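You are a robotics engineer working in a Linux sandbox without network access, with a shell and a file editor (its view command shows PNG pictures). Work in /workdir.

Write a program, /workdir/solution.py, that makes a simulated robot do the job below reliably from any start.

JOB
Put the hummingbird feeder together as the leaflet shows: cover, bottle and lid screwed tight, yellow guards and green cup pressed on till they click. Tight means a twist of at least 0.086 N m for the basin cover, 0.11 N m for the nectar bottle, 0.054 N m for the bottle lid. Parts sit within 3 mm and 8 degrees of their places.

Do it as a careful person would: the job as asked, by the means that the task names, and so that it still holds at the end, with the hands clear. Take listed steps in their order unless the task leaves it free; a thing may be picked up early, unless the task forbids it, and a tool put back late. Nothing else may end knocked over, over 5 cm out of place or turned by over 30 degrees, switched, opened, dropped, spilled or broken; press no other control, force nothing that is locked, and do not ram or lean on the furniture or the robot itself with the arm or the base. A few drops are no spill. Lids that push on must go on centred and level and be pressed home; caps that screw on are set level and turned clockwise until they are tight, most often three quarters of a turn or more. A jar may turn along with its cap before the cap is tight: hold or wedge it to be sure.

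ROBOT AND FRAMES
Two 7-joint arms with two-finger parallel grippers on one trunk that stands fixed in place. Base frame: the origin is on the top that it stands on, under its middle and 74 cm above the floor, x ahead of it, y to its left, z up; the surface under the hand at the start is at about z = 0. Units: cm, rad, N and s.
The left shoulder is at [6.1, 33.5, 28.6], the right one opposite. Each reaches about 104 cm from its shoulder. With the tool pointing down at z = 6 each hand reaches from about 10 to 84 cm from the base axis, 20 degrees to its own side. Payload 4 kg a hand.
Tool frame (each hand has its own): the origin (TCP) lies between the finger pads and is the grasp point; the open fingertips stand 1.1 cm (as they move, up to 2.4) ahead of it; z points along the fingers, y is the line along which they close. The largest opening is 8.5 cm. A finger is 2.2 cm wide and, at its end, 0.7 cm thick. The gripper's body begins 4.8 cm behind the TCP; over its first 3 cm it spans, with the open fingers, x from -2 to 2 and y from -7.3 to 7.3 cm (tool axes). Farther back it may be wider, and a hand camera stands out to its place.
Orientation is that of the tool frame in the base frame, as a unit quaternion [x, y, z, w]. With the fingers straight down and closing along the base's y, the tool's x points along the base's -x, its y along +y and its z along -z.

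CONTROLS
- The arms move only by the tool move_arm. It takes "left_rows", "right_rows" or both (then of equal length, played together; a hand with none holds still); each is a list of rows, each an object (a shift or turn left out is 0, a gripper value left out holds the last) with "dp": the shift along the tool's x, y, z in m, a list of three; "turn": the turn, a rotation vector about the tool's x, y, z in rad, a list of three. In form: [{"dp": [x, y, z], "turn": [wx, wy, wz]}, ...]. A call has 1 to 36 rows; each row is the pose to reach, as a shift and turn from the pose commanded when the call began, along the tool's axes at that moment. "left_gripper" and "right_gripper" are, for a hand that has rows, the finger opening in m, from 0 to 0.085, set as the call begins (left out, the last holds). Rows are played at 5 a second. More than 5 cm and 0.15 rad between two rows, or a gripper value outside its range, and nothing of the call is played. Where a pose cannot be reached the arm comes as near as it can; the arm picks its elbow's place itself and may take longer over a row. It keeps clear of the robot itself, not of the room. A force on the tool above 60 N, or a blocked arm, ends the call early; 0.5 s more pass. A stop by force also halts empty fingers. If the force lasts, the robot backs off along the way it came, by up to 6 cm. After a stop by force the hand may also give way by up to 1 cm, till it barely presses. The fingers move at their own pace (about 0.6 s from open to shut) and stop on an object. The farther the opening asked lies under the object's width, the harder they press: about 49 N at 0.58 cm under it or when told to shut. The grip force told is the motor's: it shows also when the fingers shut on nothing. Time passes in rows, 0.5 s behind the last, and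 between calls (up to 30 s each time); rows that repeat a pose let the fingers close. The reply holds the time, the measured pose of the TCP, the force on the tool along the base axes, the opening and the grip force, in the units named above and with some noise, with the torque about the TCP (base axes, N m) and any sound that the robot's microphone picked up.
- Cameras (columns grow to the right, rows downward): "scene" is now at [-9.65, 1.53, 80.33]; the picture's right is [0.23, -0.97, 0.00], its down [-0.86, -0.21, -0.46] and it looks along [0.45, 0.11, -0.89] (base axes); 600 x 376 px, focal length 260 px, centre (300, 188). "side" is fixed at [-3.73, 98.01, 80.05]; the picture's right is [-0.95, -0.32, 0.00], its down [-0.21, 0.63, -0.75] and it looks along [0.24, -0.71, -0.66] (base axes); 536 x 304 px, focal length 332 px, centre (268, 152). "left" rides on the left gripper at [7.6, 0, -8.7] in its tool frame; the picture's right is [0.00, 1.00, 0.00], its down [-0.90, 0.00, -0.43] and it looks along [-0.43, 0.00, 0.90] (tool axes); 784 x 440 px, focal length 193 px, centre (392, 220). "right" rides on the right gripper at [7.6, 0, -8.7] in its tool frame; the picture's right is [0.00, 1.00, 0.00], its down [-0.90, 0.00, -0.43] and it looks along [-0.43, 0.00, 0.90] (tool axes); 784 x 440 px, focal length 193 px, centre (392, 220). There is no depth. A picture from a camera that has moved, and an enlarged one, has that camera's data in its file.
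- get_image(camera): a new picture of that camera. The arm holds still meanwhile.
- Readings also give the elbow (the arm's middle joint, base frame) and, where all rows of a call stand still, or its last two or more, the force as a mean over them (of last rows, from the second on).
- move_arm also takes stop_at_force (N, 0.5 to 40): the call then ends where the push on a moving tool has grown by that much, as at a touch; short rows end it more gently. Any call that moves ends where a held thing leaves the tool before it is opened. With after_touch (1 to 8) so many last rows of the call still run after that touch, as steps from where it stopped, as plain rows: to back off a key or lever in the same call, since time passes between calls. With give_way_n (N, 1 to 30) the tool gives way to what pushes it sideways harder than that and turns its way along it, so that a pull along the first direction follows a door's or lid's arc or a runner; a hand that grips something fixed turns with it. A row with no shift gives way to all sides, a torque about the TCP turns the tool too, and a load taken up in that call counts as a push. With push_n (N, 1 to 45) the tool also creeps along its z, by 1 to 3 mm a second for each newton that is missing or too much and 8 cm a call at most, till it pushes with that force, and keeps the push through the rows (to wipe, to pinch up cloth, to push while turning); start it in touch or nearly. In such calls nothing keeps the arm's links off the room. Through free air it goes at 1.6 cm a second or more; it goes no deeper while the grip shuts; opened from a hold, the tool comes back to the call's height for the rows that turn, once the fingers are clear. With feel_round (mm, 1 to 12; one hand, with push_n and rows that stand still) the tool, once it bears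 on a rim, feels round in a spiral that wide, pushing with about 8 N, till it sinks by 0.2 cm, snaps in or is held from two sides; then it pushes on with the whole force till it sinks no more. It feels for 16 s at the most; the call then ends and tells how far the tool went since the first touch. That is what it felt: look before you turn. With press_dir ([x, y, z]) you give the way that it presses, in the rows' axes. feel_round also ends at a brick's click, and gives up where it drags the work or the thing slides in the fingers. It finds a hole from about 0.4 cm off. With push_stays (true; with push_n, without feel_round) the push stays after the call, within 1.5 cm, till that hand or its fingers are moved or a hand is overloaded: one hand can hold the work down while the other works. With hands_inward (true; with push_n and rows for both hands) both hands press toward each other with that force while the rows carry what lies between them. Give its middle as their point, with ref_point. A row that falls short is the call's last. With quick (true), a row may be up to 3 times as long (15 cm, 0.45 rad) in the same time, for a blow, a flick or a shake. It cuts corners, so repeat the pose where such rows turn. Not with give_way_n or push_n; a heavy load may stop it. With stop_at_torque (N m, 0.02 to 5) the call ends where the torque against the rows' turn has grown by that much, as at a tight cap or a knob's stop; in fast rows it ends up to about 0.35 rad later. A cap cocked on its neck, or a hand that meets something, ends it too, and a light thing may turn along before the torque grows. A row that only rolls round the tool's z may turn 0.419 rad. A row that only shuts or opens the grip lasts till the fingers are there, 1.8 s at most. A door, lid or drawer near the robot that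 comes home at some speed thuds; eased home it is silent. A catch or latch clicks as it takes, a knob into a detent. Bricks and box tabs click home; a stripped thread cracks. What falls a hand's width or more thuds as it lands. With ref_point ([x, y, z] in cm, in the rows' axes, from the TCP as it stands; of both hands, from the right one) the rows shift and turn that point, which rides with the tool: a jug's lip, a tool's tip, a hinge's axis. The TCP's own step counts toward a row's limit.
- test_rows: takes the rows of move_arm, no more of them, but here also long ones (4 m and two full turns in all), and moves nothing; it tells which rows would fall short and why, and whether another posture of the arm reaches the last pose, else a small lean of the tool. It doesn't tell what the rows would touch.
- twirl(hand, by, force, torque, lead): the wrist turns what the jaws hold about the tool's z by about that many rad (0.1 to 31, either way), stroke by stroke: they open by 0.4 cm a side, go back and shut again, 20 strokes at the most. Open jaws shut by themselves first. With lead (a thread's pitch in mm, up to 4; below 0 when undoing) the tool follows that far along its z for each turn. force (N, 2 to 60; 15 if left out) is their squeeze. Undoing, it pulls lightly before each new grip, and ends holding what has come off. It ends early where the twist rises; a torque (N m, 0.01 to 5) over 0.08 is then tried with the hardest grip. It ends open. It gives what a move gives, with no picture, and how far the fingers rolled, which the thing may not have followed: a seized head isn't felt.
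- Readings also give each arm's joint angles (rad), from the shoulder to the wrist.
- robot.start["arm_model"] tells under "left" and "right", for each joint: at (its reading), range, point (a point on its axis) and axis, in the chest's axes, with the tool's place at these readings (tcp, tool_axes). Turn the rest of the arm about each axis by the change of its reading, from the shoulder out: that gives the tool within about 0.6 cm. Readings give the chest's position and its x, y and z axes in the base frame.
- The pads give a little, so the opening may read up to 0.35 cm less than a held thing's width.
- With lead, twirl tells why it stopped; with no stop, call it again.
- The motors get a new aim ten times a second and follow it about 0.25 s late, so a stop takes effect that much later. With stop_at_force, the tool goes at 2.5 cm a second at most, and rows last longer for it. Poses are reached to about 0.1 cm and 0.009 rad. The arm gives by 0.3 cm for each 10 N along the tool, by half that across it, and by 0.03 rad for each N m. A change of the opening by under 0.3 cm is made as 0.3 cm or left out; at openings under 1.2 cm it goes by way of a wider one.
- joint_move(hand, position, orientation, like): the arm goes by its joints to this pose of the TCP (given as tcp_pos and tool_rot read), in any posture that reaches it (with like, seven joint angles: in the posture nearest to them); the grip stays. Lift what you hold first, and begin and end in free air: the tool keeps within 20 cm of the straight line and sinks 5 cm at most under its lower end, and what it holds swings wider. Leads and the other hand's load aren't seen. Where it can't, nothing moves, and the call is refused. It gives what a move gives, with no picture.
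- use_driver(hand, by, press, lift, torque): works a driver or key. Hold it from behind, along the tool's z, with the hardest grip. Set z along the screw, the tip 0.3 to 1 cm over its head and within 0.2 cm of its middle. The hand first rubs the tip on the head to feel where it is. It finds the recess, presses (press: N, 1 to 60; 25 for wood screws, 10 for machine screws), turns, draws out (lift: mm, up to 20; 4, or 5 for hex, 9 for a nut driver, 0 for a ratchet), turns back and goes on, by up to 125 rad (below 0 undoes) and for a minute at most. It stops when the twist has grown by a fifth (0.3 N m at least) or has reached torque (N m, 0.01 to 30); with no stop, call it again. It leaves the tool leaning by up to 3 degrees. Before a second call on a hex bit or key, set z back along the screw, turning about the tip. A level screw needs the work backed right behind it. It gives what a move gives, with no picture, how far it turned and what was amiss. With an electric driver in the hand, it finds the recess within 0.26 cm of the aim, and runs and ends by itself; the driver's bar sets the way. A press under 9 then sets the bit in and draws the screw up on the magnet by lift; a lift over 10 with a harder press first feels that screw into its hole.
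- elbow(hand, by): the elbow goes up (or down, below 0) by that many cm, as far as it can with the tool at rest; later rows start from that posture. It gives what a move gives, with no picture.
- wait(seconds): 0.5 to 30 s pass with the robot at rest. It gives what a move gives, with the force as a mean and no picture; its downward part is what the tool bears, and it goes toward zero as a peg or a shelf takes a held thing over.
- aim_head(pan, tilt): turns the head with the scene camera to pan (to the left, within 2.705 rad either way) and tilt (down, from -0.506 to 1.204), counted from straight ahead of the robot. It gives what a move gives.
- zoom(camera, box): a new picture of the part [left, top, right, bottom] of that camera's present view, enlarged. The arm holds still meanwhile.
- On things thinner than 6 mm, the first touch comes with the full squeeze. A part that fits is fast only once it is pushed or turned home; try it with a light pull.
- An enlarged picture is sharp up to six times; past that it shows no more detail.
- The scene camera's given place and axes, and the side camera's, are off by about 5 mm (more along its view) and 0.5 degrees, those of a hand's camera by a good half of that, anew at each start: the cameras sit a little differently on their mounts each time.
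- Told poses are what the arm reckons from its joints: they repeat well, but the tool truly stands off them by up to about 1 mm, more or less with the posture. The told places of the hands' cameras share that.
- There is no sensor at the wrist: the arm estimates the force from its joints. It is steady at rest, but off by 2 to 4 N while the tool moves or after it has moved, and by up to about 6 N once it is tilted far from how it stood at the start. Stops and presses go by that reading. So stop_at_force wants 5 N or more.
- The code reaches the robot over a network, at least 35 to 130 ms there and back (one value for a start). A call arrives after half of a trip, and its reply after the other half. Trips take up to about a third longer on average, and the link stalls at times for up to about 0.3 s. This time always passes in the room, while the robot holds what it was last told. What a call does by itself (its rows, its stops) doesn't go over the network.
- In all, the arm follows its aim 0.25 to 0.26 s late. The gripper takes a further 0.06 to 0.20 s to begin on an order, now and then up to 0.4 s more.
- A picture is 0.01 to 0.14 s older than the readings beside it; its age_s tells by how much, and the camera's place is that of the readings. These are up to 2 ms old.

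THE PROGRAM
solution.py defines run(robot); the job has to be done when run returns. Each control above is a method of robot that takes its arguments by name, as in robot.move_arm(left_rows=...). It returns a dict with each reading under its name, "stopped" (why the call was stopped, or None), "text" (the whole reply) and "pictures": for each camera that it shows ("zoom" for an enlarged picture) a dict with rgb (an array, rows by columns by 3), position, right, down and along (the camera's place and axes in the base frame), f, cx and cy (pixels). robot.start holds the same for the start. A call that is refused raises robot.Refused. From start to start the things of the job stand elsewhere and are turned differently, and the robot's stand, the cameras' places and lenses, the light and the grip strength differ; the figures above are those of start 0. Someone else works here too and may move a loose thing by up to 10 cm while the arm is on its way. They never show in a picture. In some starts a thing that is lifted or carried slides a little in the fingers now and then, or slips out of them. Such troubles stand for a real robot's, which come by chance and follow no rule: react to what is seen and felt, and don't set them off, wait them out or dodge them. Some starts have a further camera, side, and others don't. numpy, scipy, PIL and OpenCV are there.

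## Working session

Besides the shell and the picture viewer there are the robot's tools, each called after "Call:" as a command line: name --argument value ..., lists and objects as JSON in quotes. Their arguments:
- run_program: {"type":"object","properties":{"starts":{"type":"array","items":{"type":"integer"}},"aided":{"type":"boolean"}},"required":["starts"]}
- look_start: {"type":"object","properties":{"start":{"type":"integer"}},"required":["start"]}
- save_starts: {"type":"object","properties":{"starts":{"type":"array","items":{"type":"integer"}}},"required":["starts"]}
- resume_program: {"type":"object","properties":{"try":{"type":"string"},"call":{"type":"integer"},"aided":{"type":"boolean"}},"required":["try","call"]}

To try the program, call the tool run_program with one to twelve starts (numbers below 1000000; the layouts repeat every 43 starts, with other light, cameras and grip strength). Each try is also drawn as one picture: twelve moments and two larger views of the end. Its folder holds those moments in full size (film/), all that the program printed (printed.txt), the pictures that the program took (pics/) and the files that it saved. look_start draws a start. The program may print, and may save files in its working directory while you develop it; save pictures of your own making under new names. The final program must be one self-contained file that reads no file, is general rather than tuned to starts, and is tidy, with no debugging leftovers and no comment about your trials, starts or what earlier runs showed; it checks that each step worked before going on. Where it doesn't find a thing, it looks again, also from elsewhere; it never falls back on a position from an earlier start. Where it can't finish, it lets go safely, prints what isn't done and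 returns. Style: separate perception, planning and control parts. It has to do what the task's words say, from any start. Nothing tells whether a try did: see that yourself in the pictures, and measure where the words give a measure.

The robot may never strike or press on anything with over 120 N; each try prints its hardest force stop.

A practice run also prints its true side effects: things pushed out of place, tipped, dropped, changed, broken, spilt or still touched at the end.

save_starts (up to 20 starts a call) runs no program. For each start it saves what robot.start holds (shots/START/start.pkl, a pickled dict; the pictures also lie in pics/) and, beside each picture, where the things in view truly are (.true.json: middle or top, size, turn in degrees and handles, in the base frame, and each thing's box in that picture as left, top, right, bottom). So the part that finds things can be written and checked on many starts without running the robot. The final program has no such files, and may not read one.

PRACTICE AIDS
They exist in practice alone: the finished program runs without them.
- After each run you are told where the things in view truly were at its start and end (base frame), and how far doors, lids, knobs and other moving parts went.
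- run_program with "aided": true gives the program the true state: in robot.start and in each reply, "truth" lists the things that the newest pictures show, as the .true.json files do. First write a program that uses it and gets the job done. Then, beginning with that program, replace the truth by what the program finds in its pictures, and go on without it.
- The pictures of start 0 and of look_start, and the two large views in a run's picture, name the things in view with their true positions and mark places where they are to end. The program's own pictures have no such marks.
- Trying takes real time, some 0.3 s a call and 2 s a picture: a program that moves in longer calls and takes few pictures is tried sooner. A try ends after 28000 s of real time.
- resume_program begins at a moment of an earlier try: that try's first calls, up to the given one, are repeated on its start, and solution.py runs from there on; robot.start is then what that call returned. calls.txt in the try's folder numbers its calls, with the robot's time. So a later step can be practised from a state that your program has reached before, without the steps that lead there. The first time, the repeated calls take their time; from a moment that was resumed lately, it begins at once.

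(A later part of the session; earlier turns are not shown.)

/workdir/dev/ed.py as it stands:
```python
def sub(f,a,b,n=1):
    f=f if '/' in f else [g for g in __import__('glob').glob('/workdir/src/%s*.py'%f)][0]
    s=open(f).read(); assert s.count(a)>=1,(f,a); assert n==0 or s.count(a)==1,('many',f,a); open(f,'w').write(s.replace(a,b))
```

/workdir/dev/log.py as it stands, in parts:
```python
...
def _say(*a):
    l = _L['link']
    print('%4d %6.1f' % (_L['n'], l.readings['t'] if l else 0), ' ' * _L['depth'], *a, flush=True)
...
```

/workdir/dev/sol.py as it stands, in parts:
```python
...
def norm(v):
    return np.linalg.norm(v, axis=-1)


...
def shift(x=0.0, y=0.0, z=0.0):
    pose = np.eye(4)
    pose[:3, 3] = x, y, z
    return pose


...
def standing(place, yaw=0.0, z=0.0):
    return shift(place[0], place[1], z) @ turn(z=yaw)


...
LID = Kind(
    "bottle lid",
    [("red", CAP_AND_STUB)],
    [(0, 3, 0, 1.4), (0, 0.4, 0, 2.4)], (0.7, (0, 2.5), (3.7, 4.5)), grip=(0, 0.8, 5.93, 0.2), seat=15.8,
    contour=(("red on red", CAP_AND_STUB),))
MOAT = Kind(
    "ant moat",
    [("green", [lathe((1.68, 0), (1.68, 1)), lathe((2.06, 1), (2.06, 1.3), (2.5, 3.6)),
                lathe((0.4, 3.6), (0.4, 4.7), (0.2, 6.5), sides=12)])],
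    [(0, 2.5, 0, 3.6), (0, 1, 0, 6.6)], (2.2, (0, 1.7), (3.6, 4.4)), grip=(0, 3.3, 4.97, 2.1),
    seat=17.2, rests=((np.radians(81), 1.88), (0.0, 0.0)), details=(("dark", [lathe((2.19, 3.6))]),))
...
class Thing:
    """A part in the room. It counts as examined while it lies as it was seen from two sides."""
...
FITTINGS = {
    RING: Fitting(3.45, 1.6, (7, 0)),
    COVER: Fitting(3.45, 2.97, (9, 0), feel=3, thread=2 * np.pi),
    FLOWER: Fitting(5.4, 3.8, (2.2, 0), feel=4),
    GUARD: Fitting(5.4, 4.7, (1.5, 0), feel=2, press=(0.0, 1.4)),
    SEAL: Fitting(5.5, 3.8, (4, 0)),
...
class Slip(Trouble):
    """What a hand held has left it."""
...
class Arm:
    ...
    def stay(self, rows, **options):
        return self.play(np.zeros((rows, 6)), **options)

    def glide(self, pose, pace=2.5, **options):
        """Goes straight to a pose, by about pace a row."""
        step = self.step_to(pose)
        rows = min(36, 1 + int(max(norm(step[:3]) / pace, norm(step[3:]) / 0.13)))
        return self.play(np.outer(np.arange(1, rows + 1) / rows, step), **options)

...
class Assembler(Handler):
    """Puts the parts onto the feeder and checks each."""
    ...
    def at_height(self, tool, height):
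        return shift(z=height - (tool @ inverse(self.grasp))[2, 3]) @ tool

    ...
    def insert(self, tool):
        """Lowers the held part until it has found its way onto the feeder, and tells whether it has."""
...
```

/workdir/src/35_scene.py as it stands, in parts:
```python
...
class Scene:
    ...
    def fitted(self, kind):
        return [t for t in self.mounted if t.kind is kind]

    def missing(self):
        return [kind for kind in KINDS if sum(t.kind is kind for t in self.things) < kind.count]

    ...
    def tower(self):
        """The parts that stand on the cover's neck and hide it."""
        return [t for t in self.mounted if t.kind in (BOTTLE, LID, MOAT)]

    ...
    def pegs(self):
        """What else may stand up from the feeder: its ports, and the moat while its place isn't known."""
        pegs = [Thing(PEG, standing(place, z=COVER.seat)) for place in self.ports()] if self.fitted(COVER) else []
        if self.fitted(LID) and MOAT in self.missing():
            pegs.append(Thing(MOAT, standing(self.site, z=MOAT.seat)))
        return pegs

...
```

```bash
cd /workdir && cat src/50_control.py; cat dev/e_drop.py; cat dev/build.sh
```

```text
# ======================================================================================
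# Control: the link to the robot, the arms and the cameras
# ======================================================================================

class Trouble(Exception):
    """A step did not work out."""


class Refusal(Trouble):
    """The robot would not do what it was asked, or there is no way to do it."""


class Slip(Trouble):
    """What a hand held has left it."""


class Impasse(Trouble):
    """Trying again would do harm."""


class Link:
    """Calls the robot, and keeps its latest readings and a count of the clicks that it heard."""

    def __init__(self, robot):
        self.robot, self.readings = robot, dict(robot.start)
        self.clicks = 0

    def call(self, control, **arguments):
        try:
            reply = getattr(self.robot, control)(**arguments)
        except self.robot.Refused as refusal:
            raise Refusal(f"{control} was refused: {refusal}") from refusal
        self.readings.update(reply)
        self.clicks += any(line.startswith("heard") and ("snap" in line or "click" in line)
                           for line in reply["text"].splitlines())
        return reply


class Arm:
    """The motions of one arm."""

    def __init__(self, link, hand):
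        self.link, self.hand = link, hand
        self.kinematics = Kinematics(link.readings["arm_model"][hand], shift(*link.readings["chest position"]))
        self.bumps, self.carrying = [], False

    def reading(self, name):
        return np.array(self.link.readings[f"{self.hand}_{name}"], float)

    @property
    def pose(self):
        pose = shift(*self.reading("tcp_pos"))
        pose[:3, :3] = Rotation.from_quat(self.reading("tool_rot")).as_matrix()
        return pose

    @property
    def joints(self):
        return self.reading("joint angles")

    @property
    def opening(self):
        return float(self.reading("grip_width"))

    def step_to(self, pose):
        """The shift and the turn from the tool to a pose, along the tool's axes."""
        way = inverse(self.pose) @ pose
        return np.append(way[:3, 3], rotation_vector(way))

    def rows(self, steps):
        return {f"{self.hand}_rows": [{"dp": (step[:3] / 100).tolist(), "turn": step[3:].tolist()} for step in steps]}

    def aim(self, posture, pose):
        return {"hand": self.hand, "position": pose[:3, 3].tolist(), "like": posture.tolist(),
                "orientation": Rotation.from_matrix(pose[:3, :3]).as_quat().tolist()}

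    def move(self, control, **arguments):
        """Makes a move and tells whether it was stopped. An arm that meets the room goes back."""
        posture, pose = self.joints, self.pose
        reply = self.link.call(control, **arguments)
        if "leant on" in reply["text"] or "outside" in (reply["stopped"] or ""):
            self.bumps.append(self.joints)
            if control == "joint_move":
                self.link.call(control, **self.aim(posture, pose))
            else:
                self.link.call(control, **self.rows(np.outer(np.arange(1, 25) / 24, self.step_to(pose))))
            raise Trouble(f"the {self.hand} arm met something")
        if self.carrying and "left the tool" in (reply["stopped"] or ""):
            self.carrying = False
            raise Slip(f"what the {self.hand} hand held slipped out of it")
        return bool(reply["stopped"])

    def play(self, steps, opening=None, **options):
        """Plays rows of (shift, turn) and tells whether they were stopped."""
        if opening is not None:
            options[f"{self.hand}_gripper"] = float(np.clip(opening, 0, FULL_OPENING)) / 100
        return self.move("move_arm", **self.rows(steps), **options)

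    def stay(self, rows, **options):
        return self.play(np.zeros((rows, 6)), **options)

    def glide(self, pose, pace=2.5, **options):
        """Goes straight to a pose, by about pace a row."""
        step = self.step_to(pose)
        rows = min(36, 1 + int(max(norm(step[:3]) / pace, norm(step[3:]) / 0.13)))
        return self.play(np.outer(np.arange(1, rows + 1) / rows, step), **options)

    def feel_to(self, pose, pace=0.4, force=8.0):
        """Goes straight toward a pose until it touches something, and tells how far it fell short.
        The force reading is coarse, so a touch counts only if it repeats."""
        short = np.inf
        for _ in range(4):
            stopped = self.glide(pose, pace, stop_at_force=force)
            before, short = short, norm(self.step_to(pose)[:3])
            if not stopped or before - short < 0.15:
                break
        return short

    def settle(self, pose, lead):
        """Brings the point at lead ahead of the TCP finely into place. The joints stick a little,
        so each correction comes with a dwindling wobble."""
        self.glide(pose, 1.0)
        for attempt in range(10):
            step = self.step_to(pose)
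            if norm((step[:3] + np.cross(step[3:], lead * UP))[:2]) < 0.035 + 0.003 * attempt * np.sqrt(lead):
                return
            wobble = [0.06 * (4 - i) * heading(2.1 * i + attempt) for i in range(5)]
            self.play(step / 2 + np.pad(wobble, ((0, 0), (0, 3))))

    def roll(self, angle, pace, pause=0, **options):
        rows = 1 + int(abs(angle) / pace)
        angles = np.append(np.zeros(pause), np.arange(1, rows + 1) / rows * angle)
        return self.play(np.outer(angles, np.eye(6)[5]), **options)

    def swing(self, posture, pose=None):
        """Goes by the joints to a posture, or to a pose near it. If the robot finds no way,
        it goes in halves, and short pieces in a straight line."""
        pose = self.kinematics.forward(posture)[0][0] if pose is None else pose
        try:
            self.move("joint_move", **self.aim(posture, pose))
        except Refusal:
            before = np.abs(posture - self.joints).max()
            if before < 0.4:
                self.glide(pose)
                if norm(self.step_to(pose)[:3]) > 1:
                    raise
            else:
                self.swing((self.joints + posture) / 2)
                if np.abs(posture - self.joints).max() > 0.8 * before:
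                    raise
                self.swing(posture, pose)

    def grip(self, opening):
        if abs(opening - self.opening) > 0.3:
            self.stay(2 + int(abs(opening - self.opening) / 1.5), opening=opening)

    def ease_off(self):
        self.stay(3, push_n=3)


class Eyes:
    """Takes pictures, and makes views of them in which the robot and the leaflet are in the way."""

    def __init__(self, link, arms, scene):
        self.link, self.arms, self.scene = link, arms, scene
        pictures = link.readings["pictures"]
        self.sizes = {camera: np.array(pictures[camera]["rgb"].shape[1::-1])
                      for camera in ("scene", *HANDS, "side") if camera in pictures}
        self.lenses = {hand: View(pictures[hand]).moved(inverse(arms[hand].pose)) for hand in HANDS}
        self.mounts = {}

    def zoom(self, camera, low, high):
        frame = [int(value) for value in (*low, *high)]
        return self.link.call("zoom", camera=camera, box=frame)["pictures"]["zoom"]

    def zoom_on(self, hand, points):
        """A picture from a hand that frames some points, given in the tool frame."""
        size, pixels = self.sizes[hand], self.lenses[hand].project(points)
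        low = np.clip(pixels.min(axis=0), 0, size - 60)
        return self.zoom(hand, low, np.clip(pixels.max(axis=0), low + 60, size))

    def calibrate(self, hand):
        """Learns from its view of the open fingers where on the hand the camera really sits."""
        arm = self.arms[hand]
        if hand in self.mounts:
            return
        opening = arm.opening
        arm.grip(FULL_OPENING)
        view = View(self.zoom_on(hand, np.vstack(pad_linings(FULL_OPENING + 1.5)) * (2, 1, 1)))
        offset = fit_pads(view, arm.pose, arm.opening)
        if offset is not None:
            self.mounts[hand] = apply(inverse(arm.pose), view.place)[0] - offset
        arm.grip(opening)

    def view_of(self, camera, picture):
        view, robot = View(picture), list(TRUNK[:3])
        for hand, arm in self.arms.items():
            robot += arm.kinematics.capsules(arm.joints)[:1 if hand == camera else None]
            if hand == camera:
                view.place = apply(arm.pose, self.mounts.get(hand, self.lenses[hand].place))[0]
                view.hide(gripper_pieces(arm.opening), arm.pose, 0.003 if hand in self.mounts else 0.03)
        view.hide([capsule_piece(*capsule) for capsule in robot])
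        self.scene.hide_leaflet(view)
        return view

    def frame(self, hand, points):
        """A close view of some points."""
        return self.view_of(hand, self.zoom_on(hand, apply(inverse(self.arms[hand].pose), points)))

    def look(self, hand, middle, radius, height=3.0):
        """A close view of an upright cylinder of space."""
        return self.frame(hand, lathe((radius, 0), (radius, height), at=middle, sides=12))

    def glance(self, camera):
        return self.view_of(camera, self.link.call("get_image", camera=camera)["pictures"][camera])

    def panorama(self, camera, whole):
        """The table as far as a camera's whole view shows it, pieced together from four enlarged pictures."""
        points = apply(self.scene.table, level_grid(np.linspace(-1, 1, 41), 0).reshape(-1, 3) * (*TABLE_HALVES, 0))
        pixels = whole.project(points[whole.depth(points) > 1])
        pixels = pixels[whole.shows(pixels)]
        if len(pixels) < 20:
            return whole
        low = np.maximum(pixels.min(axis=0) - 8, 0).astype(int)
        half = (np.minimum(pixels.max(axis=0) + 8, self.sizes[camera]).astype(int) - low) // 2
        tiles = [self.zoom(camera, low + half * at, low + half * at + half) for at in np.ndindex(2, 2)]
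        centres = np.array([(tile["cx"], tile["cy"]) for tile in tiles])
        corners, size = np.int32(np.rint(centres[0] - centres)), self.sizes[camera]
        rgb = np.zeros((*(corners[-1] + size)[::-1], 3), np.float32)
        for tile, (x, y) in zip(tiles, corners):
            middle = whole.centre + (size / 2 - (tile["cx"], tile["cy"])) * whole.focal / tile["f"]
            part = cv2.getRectSubPix(whole.rgb, tuple(np.int32(size * whole.focal / tile["f"])), tuple(middle))
            rgb[y:y + size[1], x:x + size[0]] = tile["rgb"] * part.mean(axis=(0, 1)) / tile["rgb"].mean(axis=(0, 1))
        return self.view_of(camera, {**tiles[0], "rgb": rgb})



_D = {'count': {}, 'events': [], 'rng': None}
_follow = Handler.follow
def _dfollow(self, arm, posture, pose=None):
    t, rng = self.scene.held, _D['rng']
    if t and arm.carrying and pose is not None and _D['count'].get(t, 0) < 1 and rng.random() < (0.3 if t.kind in (BASIN, RING, COVER) else 0.55):
        route = self.planner.route(arm.hand, posture, arm.opening, self.load)
        if route:
            _D['count'][t] = _D['count'].get(t, 0) + 1
            for via in route[:-1]: arm.swing(via)
            a = arm.joints; L = max(norm(pose[:3, 3] - arm.pose[:3, 3]), 1)
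            left = rng.uniform(0, L) if rng.random() < 0.6 else rng.uniform(0, min(L, 9))
            f1, f0 = 1 - left / L, max(1 - (left + 3) / L, 0)
            if f0 > 0.02: arm.swing(a + f0 * (posture - a))
            end = arm.kinematics.forward(a + f1 * (posture - a))[0][0]; end[:3, :3] = arm.pose[:3, :3]
            arm.carrying = False
            arm.play(np.outer([0.5, 1], arm.step_to(end)), opening=arm.opening + 0.8)
            _D['events'].append([_L['n'], t.kind.name.split()[-1]]); _say('DROP', t.kind.name)
            raise Slip('forced')
    return _follow(self, arm, posture, pose)
Handler.follow = _dfollow
_td = Assembler.track_down
def _dtd(self, thing):
    e = _D['events'][-1] if _D['events'] else []
    try: _td(self, thing); ok = True
    except Trouble: ok = False; raise
    finally:
        if len(e) == 2:
            r = norm((thing.middle - self.scene.site)[:2]) if self.scene.mounted else 99
            e.append('r%.0fz%.1ft%.0f' % (r, thing.middle[2], np.degrees(tilt_of(thing.pose))) if ok else 'LOST')
Assembler.track_down = _dtd
def _run(robot):
    A = Assembler(Link(robot)); _D['rng'] = np.random.default_rng(int(1e3 * robot.start['left_tcp_pos'][0] + 1e5 * robot.start['right_tcp_pos'][1]) % 99991 + _SEED)
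    out = []
    def note(fail=''):
        if _D['events']: e = _D['events'][0]; out.append('%d %s %s +%d %s' % (e[0], e[1], ','.join(x[2] for x in _D['events'] if len(x) > 2), _L['n'] - e[0], fail))
        elif fail: out.append('%d %s' % (_L['n'], fail))
        _D['events'] = []
    try:
        A.persist(A.begin); A.persist(A.place_basin); note()
        for kind in FITTINGS:
            try:
                while len(A.scene.fitted(kind)) < kind.count:
                    A.persist(A.mount, kind)
                    if FITTINGS[kind].press: A.persist(A.press_home)
                    note()
            except Trouble as e:
                note('FAIL %s' % e)
                if kind not in (FLOWER, GUARD, SEAL): break
        A.withdraw()
    finally:
        _L['troubles'] = [t for t in _L.get('troubles', []) if 'forced' not in t]
        print('RESULTS', '; '.join(out))
_SEED = 1
#!/bin/bash
cd /workdir; cat src/*.py > solution.py; cp solution.py dev/sol.py
if [ -n "$1" ]; then printf '\n\n' >> solution.py; cat "$@" >> solution.py; fi
python3 -m py_compile solution.py
```

```bash
cd /workdir && cat > /tmp/e.py <<'EOF'
import sys; sys.path.insert(0,"dev")
from ed import sub
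sub('35', '''        if kind is MOAT and self.fitted(LID) and norm(middle - self.site) < 3:
''', '''        if kind is self.topping and norm(middle - self.site) < 3:
''')
sub('35', '''    def add_to_feeder(self, thing):''', '''    @property
    def topping(self):
        """The kind of part that goes onto the tower next, or None while there is no tower."""
        return (MOAT if self.fitted(LID) else LID) if self.tower else None

    def add_to_feeder(self, thing):''')
sub('35', '''its ports, and the moat while its place isn't known."""''', '''its ports, and the next top part while its place isn't known."""''')
sub('35', '''        if self.fitted(LID) and MOAT in self.missing():
            pegs.append(Thing(MOAT, standing(self.site, z=MOAT.seat)))''', '''        if self.topping in self.missing():
            pegs.append(Thing(self.topping, standing(self.site, z=self.topping.seat)))''')
EOF
python3 /tmp/e.py
cat > dev/e_top.py <<'EOF'

_T = set()
_ins = Assembler.insert
def _tins(self, tool):
    kind = self.scene.held.kind
    if kind in (LID, MOAT) and kind not in _T:
        _T.add(kind); arm = self.arm
        off = np.random.default_rng(int(1e3 * abs(tool[0, 3]))).normal(0, 0.12, 2)
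        arm.glide(shift(*off) @ self.at_height(tool, FITTINGS[kind].rim + 0.6))
        arm.carrying = False
        arm.stay(3, opening=arm.opening + 0.8)
        _say('DROP', kind.name)
        raise Slip('forced')
    return _ins(self, tool)
Assembler.insert = _tins
EOF
dev/build.sh dev/log.py dev/e_top.py
```

```text
(no output)
```

Call:
run_program --starts '[119,132,133]' --aided true

```text
start 119: the program ran to its end; ended at 1032 s after 597 calls; force stops 0; side effects: none; picture: runs/070_start119/film.png
truly, at the start (base frame, cm): feeder basin middle [17.7, 16.5, 1.7], turned 141.0 degrees; perch ring middle [37.8, 49.3, 0.5], turned -101.0 degrees; port flower middle [18.3, 30.3, 0.4], turned -111.0 degrees; port flower middle [16.6, -6.5, 0.4], turned -40.0 degrees; port flower middle [37.2, -22.1, 0.4], turned 103.0 degrees; port flower middle [14.8, 2.5, 0.4], turned -27.0 degrees; seal ring middle [45.9, 4.1, 1.5], turned -68.0 degrees; basin cover middle [16.3, 57.2, 1.5], turned -18.0 degrees; bee guard middle [22.0, 3.0, 0.7], turned 39.0 degrees; bee guard middle [45.0, -18.2, 0.7], turned 146.0 degrees; bee guard middle [27.7, 0.5, 0.7], turned -28.0 degrees; bee guard middle [24.6, -17.2, 0.7], turned 41.0 degrees; nectar bottle middle [24.7, -27.8, 2.6], turned -97.0 degrees; bottle lid middle [32.0, 25.2, 1.2], turned -5.0 degrees; ant moat middle [48.3, -6.5, 2.4], turned 165.0 degrees; drying block middle [45.9, 4.1, 0.7], turned -68.0 degrees
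truly, at the end (base frame, cm): feeder basin middle [31.9, 11.4, 1.7], turned 56.0 degrees; perch ring middle [32.0, 11.4, 2.1], turned 80.0 degrees; port flower middle [36.2, 11.8, 4.2], turned 141.0 degrees; port flower middle [32.2, 7.1, 4.2], turned -128.0 degrees; port flower middle [27.5, 11.1, 4.2], turned -73.0 degrees; port flower middle [31.5, 15.8, 4.2], turned -88.0 degrees; seal ring middle [31.8, 11.4, 4.0], turned -133.0 degrees; basin cover middle [31.9, 11.4, 4.0], turned -86.0 degrees; bee guard middle [31.5, 15.8, 5.3], turned -75.0 degrees; bee guard middle [32.2, 7.0, 5.3], turned 85.0 degrees; bee guard middle [27.5, 11.1, 5.3], turned -100.0 degrees; bee guard middle [36.2, 11.7, 5.3], turned -57.0 degrees; nectar bottle middle [31.9, 11.4, 10.4], turned -133.0 degrees; bottle lid middle [31.9, 11.4, 17.0], turned -9.0 degrees; ant moat middle [31.9, 11.4, 20.5], turned -60.0 degrees
9 -0.677 
 596 1027.0   < track_feeder True cover [32.13 11.47] z2.58 y-21 t0.0 s0.45 TRUE [31.9, 11.4] y-86.0 t0 z[2.6, 5.5] best 0.82 
 596 1027.0  > empty_hand
 597 1031.6    . l J  [42.61, 32.88, 76.09] F [0.4, -1.2, 1.1] Tz -0.1 w 6.37 g 0.1 q3,7 0.227 0.012 
                                                                                                                                                                                                                                                                                                                                                                                                                                                                                                                                                                                                                                                                                                                                                                                                                                                                                                                                                                                                                                                                                                                                                                                                                                                           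                                                                                                                                                                                                                                                                                                                                                                                                                                                                                                                                                                                                                                                                                                                                                                                                                                                                                                                                                                                                                             
END calls 597 t 1031.6 mounted 15

start 132: the program ran to its end; ended at 881 s after 521 calls; force stops 0; side effects: none; picture: runs/070_start132/film.png
truly, at the start (base frame, cm): feeder basin middle [51.8, 1.4, 1.7], turned 178.0 degrees; perch ring middle [76.6, 10.1, 0.5], turned -103.0 degrees; port flower middle [42.8, 11.5, 0.4], turned 3.0 degrees; port flower middle [31.6, -7.6, 0.4], turned 50.0 degrees; port flower middle [14.2, -23.3, 0.4], turned 161.0 degrees; port flower middle [26.8, 21.2, 0.4], turned -142.0 degrees; seal ring middle [40.1, -6.9, 1.5], turned -173.0 degrees; basin cover middle [95.7, -7.9, 1.5], turned -94.0 degrees; bee guard middle [37.6, 17.3, 0.7], turned -78.0 degrees; bee guard middle [50.1, 15.8, 0.7], turned -171.0 degrees; bee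 guard middle [60.6, 7.9, 0.7], turned 77.0 degrees; nectar bottle middle [11.7, 3.4, 2.6], turned 50.0 degrees; bottle lid middle [63.8, -15.9, 1.2], turned -166.0 degrees; ant moat middle [36.5, 1.7, 2.4], turned -144.0 degrees; drying block middle [40.1, -6.9, 0.7], turned -173.0 degrees; leaflet middle [73.5, -32.1, 13.3], turned 179.0 degrees
truly, at the end (base frame, cm): feeder basin middle [53.4, 2.7, 1.7], turned 68.0 degrees; perch ring middle [53.5, 2.6, 2.1], turned 111.0 degrees; port flower middle [56.6, 5.7, 4.2], turned -76.0 degrees; port flower middle [56.5, -0.5, 4.2], turned -28.0 degrees; port flower middle [50.3, -0.4, 4.2], turned -152.0 degrees; port flower middle [50.4, 5.8, 4.2], turned 91.0 degrees; seal ring middle [53.4, 2.7, 4.0], turned 91.0 degrees; basin cover middle [53.4, 2.7, 4.0], turned -136.0 degrees; bee guard middle [56.5, -0.5, 5.3], turned 119.0 degrees; bee guard middle [56.6, 5.7, 5.3], turned 41.0 degrees; bee guard middle [50.3, 5.8, 5.3], turned -15.0 degrees; bee guard middle [50.2, -0.4, 5.3], turned 126.0 degrees; nectar bottle middle [53.4, 2.7, 10.4], turned -135.0 degrees; bottle lid middle [53.4, 2.7, 17.0], turned -97.0 degrees; ant moat middle [53.4, 2.7, 20.5], turned 133.0 degrees
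.007 -0.077 
 520  877.9   < track_feeder True cover [53.46  2.49] z2.58 y20 t0.0 s1.80 TRUE [53.4, 2.7] y-136.0 t0 z[2.6, 5.5] best 0.74 
 520  877.9  > empty_hand
 521  881.1    . l J  [42.61, 32.83, 76.11] F [-0.9, -2.3, -1.2] Tz 0.32 w 6.4 g 0.0 q3,7 0.019 0.0 
                                                                                                                                                                                                                                                                                                                                                                                                                                                                                                                                                                                                                                                                                                                                                                                                                                                                                                                                                                                                                                                                                                                                                                                                                                                                                                                                                                                                                                                                                                                                                                                                                                                                                                                                                                                                                                                                                                                                                                                                                                                                                                                                                                                                                      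                                                                  
END calls 521 t 881.1 mounted 15

start 133: the program ran to its end; ended at 1213 s after 715 calls; force stops 0; side effects: none; picture: runs/070_start133/film.png
truly, at the start (base frame, cm): feeder basin middle [42.3, -10.8, 1.7], turned 7.0 degrees; perch ring middle [64.6, 9.7, 0.5], turned 145.0 degrees; port flower middle [12.6, -7.8, 0.4], turned 163.0 degrees; port flower middle [43.8, 11.5, 0.4], turned -76.0 degrees; port flower middle [37.2, 4.6, 0.4], turned -94.0 degrees; port flower middle [27.2, 16.3, 0.4], turned -110.0 degrees; seal ring middle [25.0, -13.9, 1.5], turned 179.0 degrees; basin cover middle [91.3, -8.4, 1.5], turned 55.0 degrees; bee guard middle [-1.0, -14.3, 0.7], turned -174.0 degrees; bee guard middle [24.9, -29.5, 0.7], turned 49.0 degrees; bee guard middle [37.8, 14.4, 0.7], turned -179.0 degrees; bee guard middle [0.1, 10.6, 0.7], turned 21.0 degrees; nectar bottle middle [28.9, 0.3, 2.6], turned -60.0 degrees; bottle lid middle [3.6, -22.4, 1.2], turned -134.0 degrees; ant moat middle [35.9, 22.5, 2.4], turned -48.0 degrees; leaflet middle [64.3, -29.4, 13.3], turned 178.0 degrees
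truly, at the end (base frame, cm): feeder basin middle [50.6, -2.5, 1.7], turned -88.0 degrees; perch ring middle [50.6, -2.5, 2.1], turned 56.0 degrees; port flower middle [49.7, -6.7, 4.2], turned -118.0 degrees; port flower middle [51.4, 1.8, 4.2], turned -59.0 degrees; port flower middle [54.9, -3.3, 4.2], turned -132.0 degrees; port flower middle [46.3, -1.6, 4.2], turned -148.0 degrees; seal ring middle [50.5, -2.5, 4.0], turned 121.0 degrees; basin cover middle [50.6, -2.5, 4.0], turned -12.0 degrees; bee guard middle [49.7, -6.8, 5.3], turned 41.0 degrees; bee guard middle [51.5, 1.8, 5.3], turned -50.0 degrees; bee guard middle [46.3, -1.6, 5.3], turned 65.0 degrees; bee guard middle [54.9, -3.4, 5.3], turned 148.0 degrees; nectar bottle middle [50.6, -2.5, 10.4], turned 121.0 degrees; bottle lid middle [50.6, -2.5, 17.0], turned 32.0 degrees; ant moat middle [50.6, -2.5, 20.5], turned -178.0 degrees
-0.347 
 714 1209.7   < track_feeder True cover [50.64 -2.35] z2.58 y-37 t0.0 s1.80 TRUE [50.6, -2.5] y-12.0 t0 z[2.6, 5.5] best 0.91 
 714 1209.7  > empty_hand
 715 1212.6    . r J  [32.66, -7.89, 76.15] F [-1.8, -3.5, 2.4] Tz 0.21 w 6.4 g 0.1 q3,7 -0.087 -0.002 
                                                                                                                                                                                                                                                                                                                                                                                                                                                                                                                                                                                                                                                                                                                                                                                                                                                                                                                                                                                                                                                                                                                                                                                                                                                           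                                                                                                                                                                                                                                                                                                                                                                                                                                                                                                                                                                                                                                                                                                                                                                                                                                                                                                                                                                                                                             
END calls 715 t 1212.6 mounted 15
```

```bash
cd /workdir; for s in 119 132 133; do echo == $s; grep -E "DROP|TROUBLE|examine (lid|moat)|snap" runs/070_start$s/printed.txt | cut -c1-170 | sed 's/  */ /g' | tail -16; done
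```

```text
== 119
 79 147.3 !! TROUBLE inspect the perch ring doesn't sit in its place
 88 171.3 !! TROUBLE close_on what the right hand held slipped out of it
 126 221.1 !! TROUBLE inspect the perch ring doesn't sit in its place
 271 478.6 . l 5r {'push_n': 24} [29.36, 7.63, 8.41] F [-2.9, 0.3, 22.4] Tz 0.04 w 0.0 g 31.1 q3,7 0.033 -1.993 heard: snap
 300 517.9 . l 5r {'push_n': 24} [26.84, 13.29, 8.39] F [-0.4, 1.4, 23.4] Tz 0.0 w 0.0 g 30.9 q3,7 -0.003 -0.707 heard: snap
 330 560.0 . l 5r {'push_n': 24} [32.6, 15.68, 8.39] F [-1.6, 2.6, 24.4] Tz 0.02 w 0.0 g 30.6 q3,7 -0.007 1.047 heard: snap
 359 602.9 . l 5r {'push_n': 18} [35.11, 9.91, 8.42] F [-0.9, 2.2, 18.1] Tz -0.02 w 0.0 g 31.0 q3,7 -0.07 2.484 heard: snap
 393 644.0 !! TROUBLE inspect the seal ring doesn't sit in its place
 483 835.5 DROP bottle lid
 483 835.5 !! TROUBLE mount forced
 495 849.5 < examine lid [32.23 12.21] z16.33 y176 t20.0 s0.86 TRUE [32.3, 12.2] y57.0 t20 z[15.0, 19.8] 
 555 974.6 DROP ant moat
 555 974.6 !! TROUBLE mount forced
 569 991.4 < examine moat [31.91 11.42] z17.46 y-180 t0.0 s0.61 TRUE [31.8, 11.4] y-45.0 t0 z[17.3, 23.9] 
 592 1021.9 . l 5r {'push_n': 24} [32.18, 11.41, 23.13] F [-4.8, 0.7, 23.2] Tz 0.09 w 3.69 g 7.1 q3,7 0.063 -0.681 heard: snap
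== 132
 36 85.4 !! TROUBLE close_on what the left hand held slipped out of it
 215 379.4 . l 5r {'push_n': 24} [47.94, -0.37, 8.4] F [-5.6, 3.1, 22.0] Tz 0.26 w 0.0 g 30.8 q3,7 -0.016 -1.004 heard: snap
 242 416.2 . l 5r {'push_n': 24} [50.62, 5.34, 8.39] F [-4.2, 4.2, 23.0] Tz 0.18 w 0.0 g 30.5 q3,7 -0.033 0.344 heard: snap
 273 461.0 . l 5r {'push_n': 24} [56.78, 2.67, 8.38] F [-0.1, 3.3, 22.4] Tz 0.01 w 0.0 g 30.9 q3,7 0.003 1.962 heard: snap
 300 505.6 . l 5r {'push_n': 24} [53.83, -3.47, 8.38] F [-0.7, 0.0, 22.8] Tz 0.0 w 0.0 g 30.9 q3,7 0.017 -2.231 heard: snap
 405 691.0 DROP bottle lid
 405 691.0 !! TROUBLE mount forced
 418 708.8 < examine lid [52.62 1.18] z16.29 y-60 t0.0 s0.73 TRUE [52.6, 1.2] y-134.0 t0 z[16.2, 18.6] 
 475 815.2 DROP ant moat
 475 815.2 !! TROUBLE mount forced
 490 838.3 < examine moat [52.82 0.78] z17.42 y60 t0.0 s0.62 TRUE [52.9, 0.8] y131.0 t0 z[17.3, 23.9] 
 515 871.6 . l 5r {'push_n': 37} [52.94, -0.07, 20.94] F [-6.1, -4.4, 35.2] Tz 0.17 w 5.0 g 25.6 q3,7 -0.003 -0.091 heard: snap
== 133
 395 653.2 !! TROUBLE close_on what the left hand held slipped out of it
 491 838.7 DROP bottle lid
 491 838.7 !! TROUBLE mount forced
 503 851.6 < examine lid [50.43 -2.31] z17.39 y120 t180.0 s0.79 TRUE [50.4, -2.3] y61.0 t0 z[16.2, 18.6] 
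 518 880.7 < examine lid [50.43 -2.33] z17.43 y60 t180.0 s0.65 TRUE [50.4, -2.3] y61.0 t0 z[16.2, 18.6] 
 532 909.5 < examine lid [50.42 -2.31] z16.21 y-60 t0.0 s0.82 TRUE [50.4, -2.3] y61.0 t0 z[16.2, 18.6] 
 543 923.4 !! TROUBLE insert what the left hand held slipped out of it
 555 936.7 < examine lid [50.42 -2.33] z17.41 y-120 t180.0 s0.67 TRUE [50.4, -2.4] y55.0 t0 z[16.2, 18.6] 
 569 964.2 < examine lid [50.43 -2.36] z17.41 y-60 t180.0 s0.71 TRUE [50.4, -2.4] y55.0 t0 z[16.2, 18.6] 
 583 991.1 < examine lid [50.42 -2.34] z17.40 y-60 t180.0 s0.80 TRUE [50.4, -2.4] y55.0 t0 z[16.2, 18.6] 
 597 1018.2 < examine lid [50.42 -2.35] z17.39 y-120 t180.0 s0.76 TRUE [50.4, -2.4] y55.0 t0 z[16.2, 18.6] 
 611 1046.5 < examine lid [50.44 -2.35] z16.26 y-0 t0.0 s0.72 TRUE [50.4, -2.4] y55.0 t0 z[16.2, 18.6] 
 672 1152.2 DROP ant moat
 672 1152.2 !! TROUBLE mount forced
 686 1173.3 < examine moat [50.55 -2.41] z17.35 y-0 t0.0 s0.58 TRUE [50.5, -2.5] y-178.0 t0 z[17.3, 23.9] 
 709 1204.3 . r 5r {'push_n': 24} [50.71, -2.35, 23.0] F [-4.8, -2.3, 23.6] Tz 0.08 w 3.84 g 4.3 q3,7 -0.017 -0.349 heard: snap
```

```bash
cd /workdir && cp -r src dev/bak/src_070; cat src/10_geometry.py src/40_kin.py
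```

```text
"""Assembles the hummingbird feeder in the order of its leaflet.

Units are cm, rad and N. A pose is a 4 x 4 matrix in the robot's base frame.
A part's own frame has its origin in the middle of its underside and z along its axis.
"""
from copy import copy
from dataclasses import dataclass
from itertools import product

import cv2
import numpy as np
from scipy.spatial.transform import Rotation

HANDS = ("left", "right")
UP = np.array([0.0, 0.0, 1.0])


# ======================================================================================
# Geometry
# ======================================================================================

def norm(v):
    return np.linalg.norm(v, axis=-1)


def unit(v):
    v = np.asarray(v, float)
    return v / np.maximum(norm(v)[..., None], 1e-12)


def wrap(angle, period=2 * np.pi):
    return (angle + period / 2) % period - period / 2


def heading(angle):
    return np.array([np.cos(angle), np.sin(angle), 0.0])


def azimuth(v):
    return np.arctan2(v[..., 1], v[..., 0])


def shift(x=0.0, y=0.0, z=0.0):
    pose = np.eye(4)
    pose[:3, 3] = x, y, z
    return pose


def turn(x=0.0, y=0.0, z=0.0):
    """A pure rotation, given as a rotation vector."""
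    pose = np.eye(4)
    pose[:3, :3] = Rotation.from_rotvec([x, y, z]).as_matrix()
    return pose


def inverse(pose):
    return np.linalg.inv(pose)


def apply(pose, points):
    """Points moved by a pose, or by each of a stack of poses."""
    return points @ np.swapaxes(pose[..., :3, :3], -1, -2) + pose[..., None, :3, 3]


def rotation_vector(pose):
    return Rotation.from_matrix(pose[..., :3, :3]).as_rotvec()


def tilt_of(pose):
    return np.arccos(np.clip(pose[2, 2], -1, 1))


def yaw_of(pose):
    return azimuth(pose[:3, 0])


def standing(place, yaw=0.0, z=0.0):
    return shift(place[0], place[1], z) @ turn(z=yaw)


def pointing_down(place, yaw, lean=0.0):
    """Tool pose with the camera's side toward yaw; a lean lays the wrist over toward that side."""
    return shift(*place) @ turn(z=yaw) @ turn(y=lean) @ turn(x=np.pi)


def level_grid(cells, middle):
    """A square grid of points round a middle, on its level."""
    return np.stack([*np.meshgrid(cells, cells), np.zeros((len(cells),) * 2)], -1) + middle


def segment_distance(points, a, b):
    along = np.clip((points - a) @ (b - a) / max((b - a) @ (b - a), 1e-9), 0, 1)
    return norm(points - a - along[..., None] * (b - a))


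# ======================================================================================
# Planning: arm kinematics
# ======================================================================================

LINK_RADIUS = 5.0


def spin(axis, angles):
    """Rotation matrices about one axis for a vector of angles."""
    k = np.cross(np.eye(3), axis)
    return np.eye(3) + np.sin(angles)[:, None, None] * k + (1 - np.cos(angles))[:, None, None] * (k @ k)


class Kinematics:
    """Forward and inverse kinematics of one arm, for many postures at once."""

    def __init__(self, model, chest):
        self.limits = np.array(model["range"])
        self.axes, self.points = np.zeros((7, 3)), np.zeros((7, 3))
        undo = chest
        for i, reading in enumerate(model["at"]):
            self.axes[i] = unit(undo[:3, :3] @ model["axis"][i])
            self.points[i] = apply(undo, np.array([model["point"][i]]))[0]
            undo = shift(*self.points[i]) @ turn(*(-reading * self.axes[i])) @ shift(*-self.points[i]) @ undo
        tool = shift(*model["tcp"])
        tool[:3, :3] = Rotation.from_matrix(np.transpose(model["tool_axes"])).as_matrix()
        self.tool = undo @ tool
        self.signs = np.sign(self.axes.sum(axis=1))
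        self.shoulder = np.append(self.points[0, :2], self.points[1, 2])
        self.upper, self.fore, self.hand = np.diff([*self.points[[1, 3, 5], 2], self.tool[2, 3]])

    def forward(self, q):
        """Tool poses, and the points and axes of the joints, for postures q (n x 7)."""
        q = np.atleast_2d(q)
        rot, move = np.tile(np.eye(3), (len(q), 1, 1)), np.zeros((len(q), 3))
        points, axes = [], []
        for i in range(7):
            points.append(rot @ self.points[i] + move)
            axes.append(rot @ self.axes[i])
            rot = rot @ spin(self.axes[i], q[:, i])
            move = points[-1] - rot @ self.points[i]
        carried = np.tile(np.eye(4), (len(q), 1, 1))
        carried[:, :3, :3], carried[:, :3, 3] = rot, move
        return carried @ self.tool, np.stack(points, 1), np.stack(axes, 1)

    def seed(self, poses, swivel):
        """Closed-form postures of an arm without link offsets; swivel is the third joint."""
        y, z = np.eye(3)[1:]
        wrist = poses[:, :3, 3] - self.hand * poses[:, :3, 2] - self.shoulder
        cosine = (norm(wrist) ** 2 - self.upper ** 2 - self.fore ** 2) / (2 * self.upper * self.fore)
        q4 = np.arccos(np.clip(cosine, -0.95, 0.985))
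        q3 = np.broadcast_to(swivel, q4.shape)
        out = self.fore * np.sin(q4)
        side = np.clip(out * np.sin(q3) / np.maximum(norm(wrist[:, :2]), 1e-6), -1, 1)
        q1 = azimuth(wrist) - np.arcsin(side)
        q2 = (np.arctan2(norm(wrist[:, :2]) * np.sqrt(1 - side ** 2), wrist[:, 2])
              - np.arctan2(out * np.cos(q3), self.upper + self.fore * np.cos(q4)))
        forearm = spin(z, q1) @ spin(y, q2) @ spin(z, q3) @ spin(y, q4)
        rest = np.swapaxes(forearm, 1, 2) @ poses[:, :3, :3] @ self.tool[:3, :3].T
        q5 = azimuth(rest[:, :, 2])
        bend = np.where(np.abs(q5) > 0.6 * np.pi, -1, 1)
        q5 = np.where(bend < 0, wrap(q5 + np.pi), q5)
        q6 = bend * np.arccos(np.clip(rest[:, 2, 2], -1, 1))
        q7 = azimuth((np.swapaxes(spin(z, q5) @ spin(y, q6), 1, 2) @ rest)[:, :, 0])
        return wrap(np.stack([q1, q2, q3, q4, q5, q6, q7], 1) * self.signs)

    def refine(self, q, poses, rounds=5):
        """Postures near q that reach the poses with the third joint kept, and whether they do."""
        q = np.array(q, float)
        for left in range(rounds, -1, -1):
            tools, points, axes = self.forward(q)
            slew = rotation_vector(poses[:, :3, :3] @ np.swapaxes(tools[:, :3, :3], 1, 2))
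            error = np.hstack([poses[:, :3, 3] - tools[:, :3, 3], 30 * slew])
            if not left:
                return q, norm(error) < 0.15
            jac = np.concatenate([np.cross(axes, tools[:, None, :3, 3] - points), 30 * axes], 2)
            jac[:, 2] = 0
            step = jac @ np.linalg.solve(np.swapaxes(jac, 1, 2) @ jac + 0.3 * np.eye(6), error[..., None])
            q += np.clip(step[..., 0], -0.3, 0.3)

    def capsules(self, q):
        """(End, end, radius) of the arm's base, upper arm, forearm, wrist and hand."""
        tool, joints, _ = self.forward(q)
        palm = tool[0, :3, 3] - 8 * tool[0, :3, 2]
        chain = [self.shoulder * (1, 1, 0), self.shoulder, joints[0, 3], joints[0, 5], palm]
        return [(a, b, LINK_RADIUS) for a, b in zip(chain, chain[1:])] + [(palm, palm, 10.0)]

    def roll_room(self, q, way):
        """How far the last joint can roll the tool about its z, forward (1) or back (-1)."""
        way = way * self.signs[6] * np.sign(self.tool[2, 2])
        return self.limits[6, 1] - 0.2 - way * np.asarray(q)[..., 6]

    def slack(self, q):
        """How far the postures are from the nearest joint limit."""
        return np.minimum(q - self.limits[:, 0], self.limits[:, 1] - q).min(axis=-1)
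```

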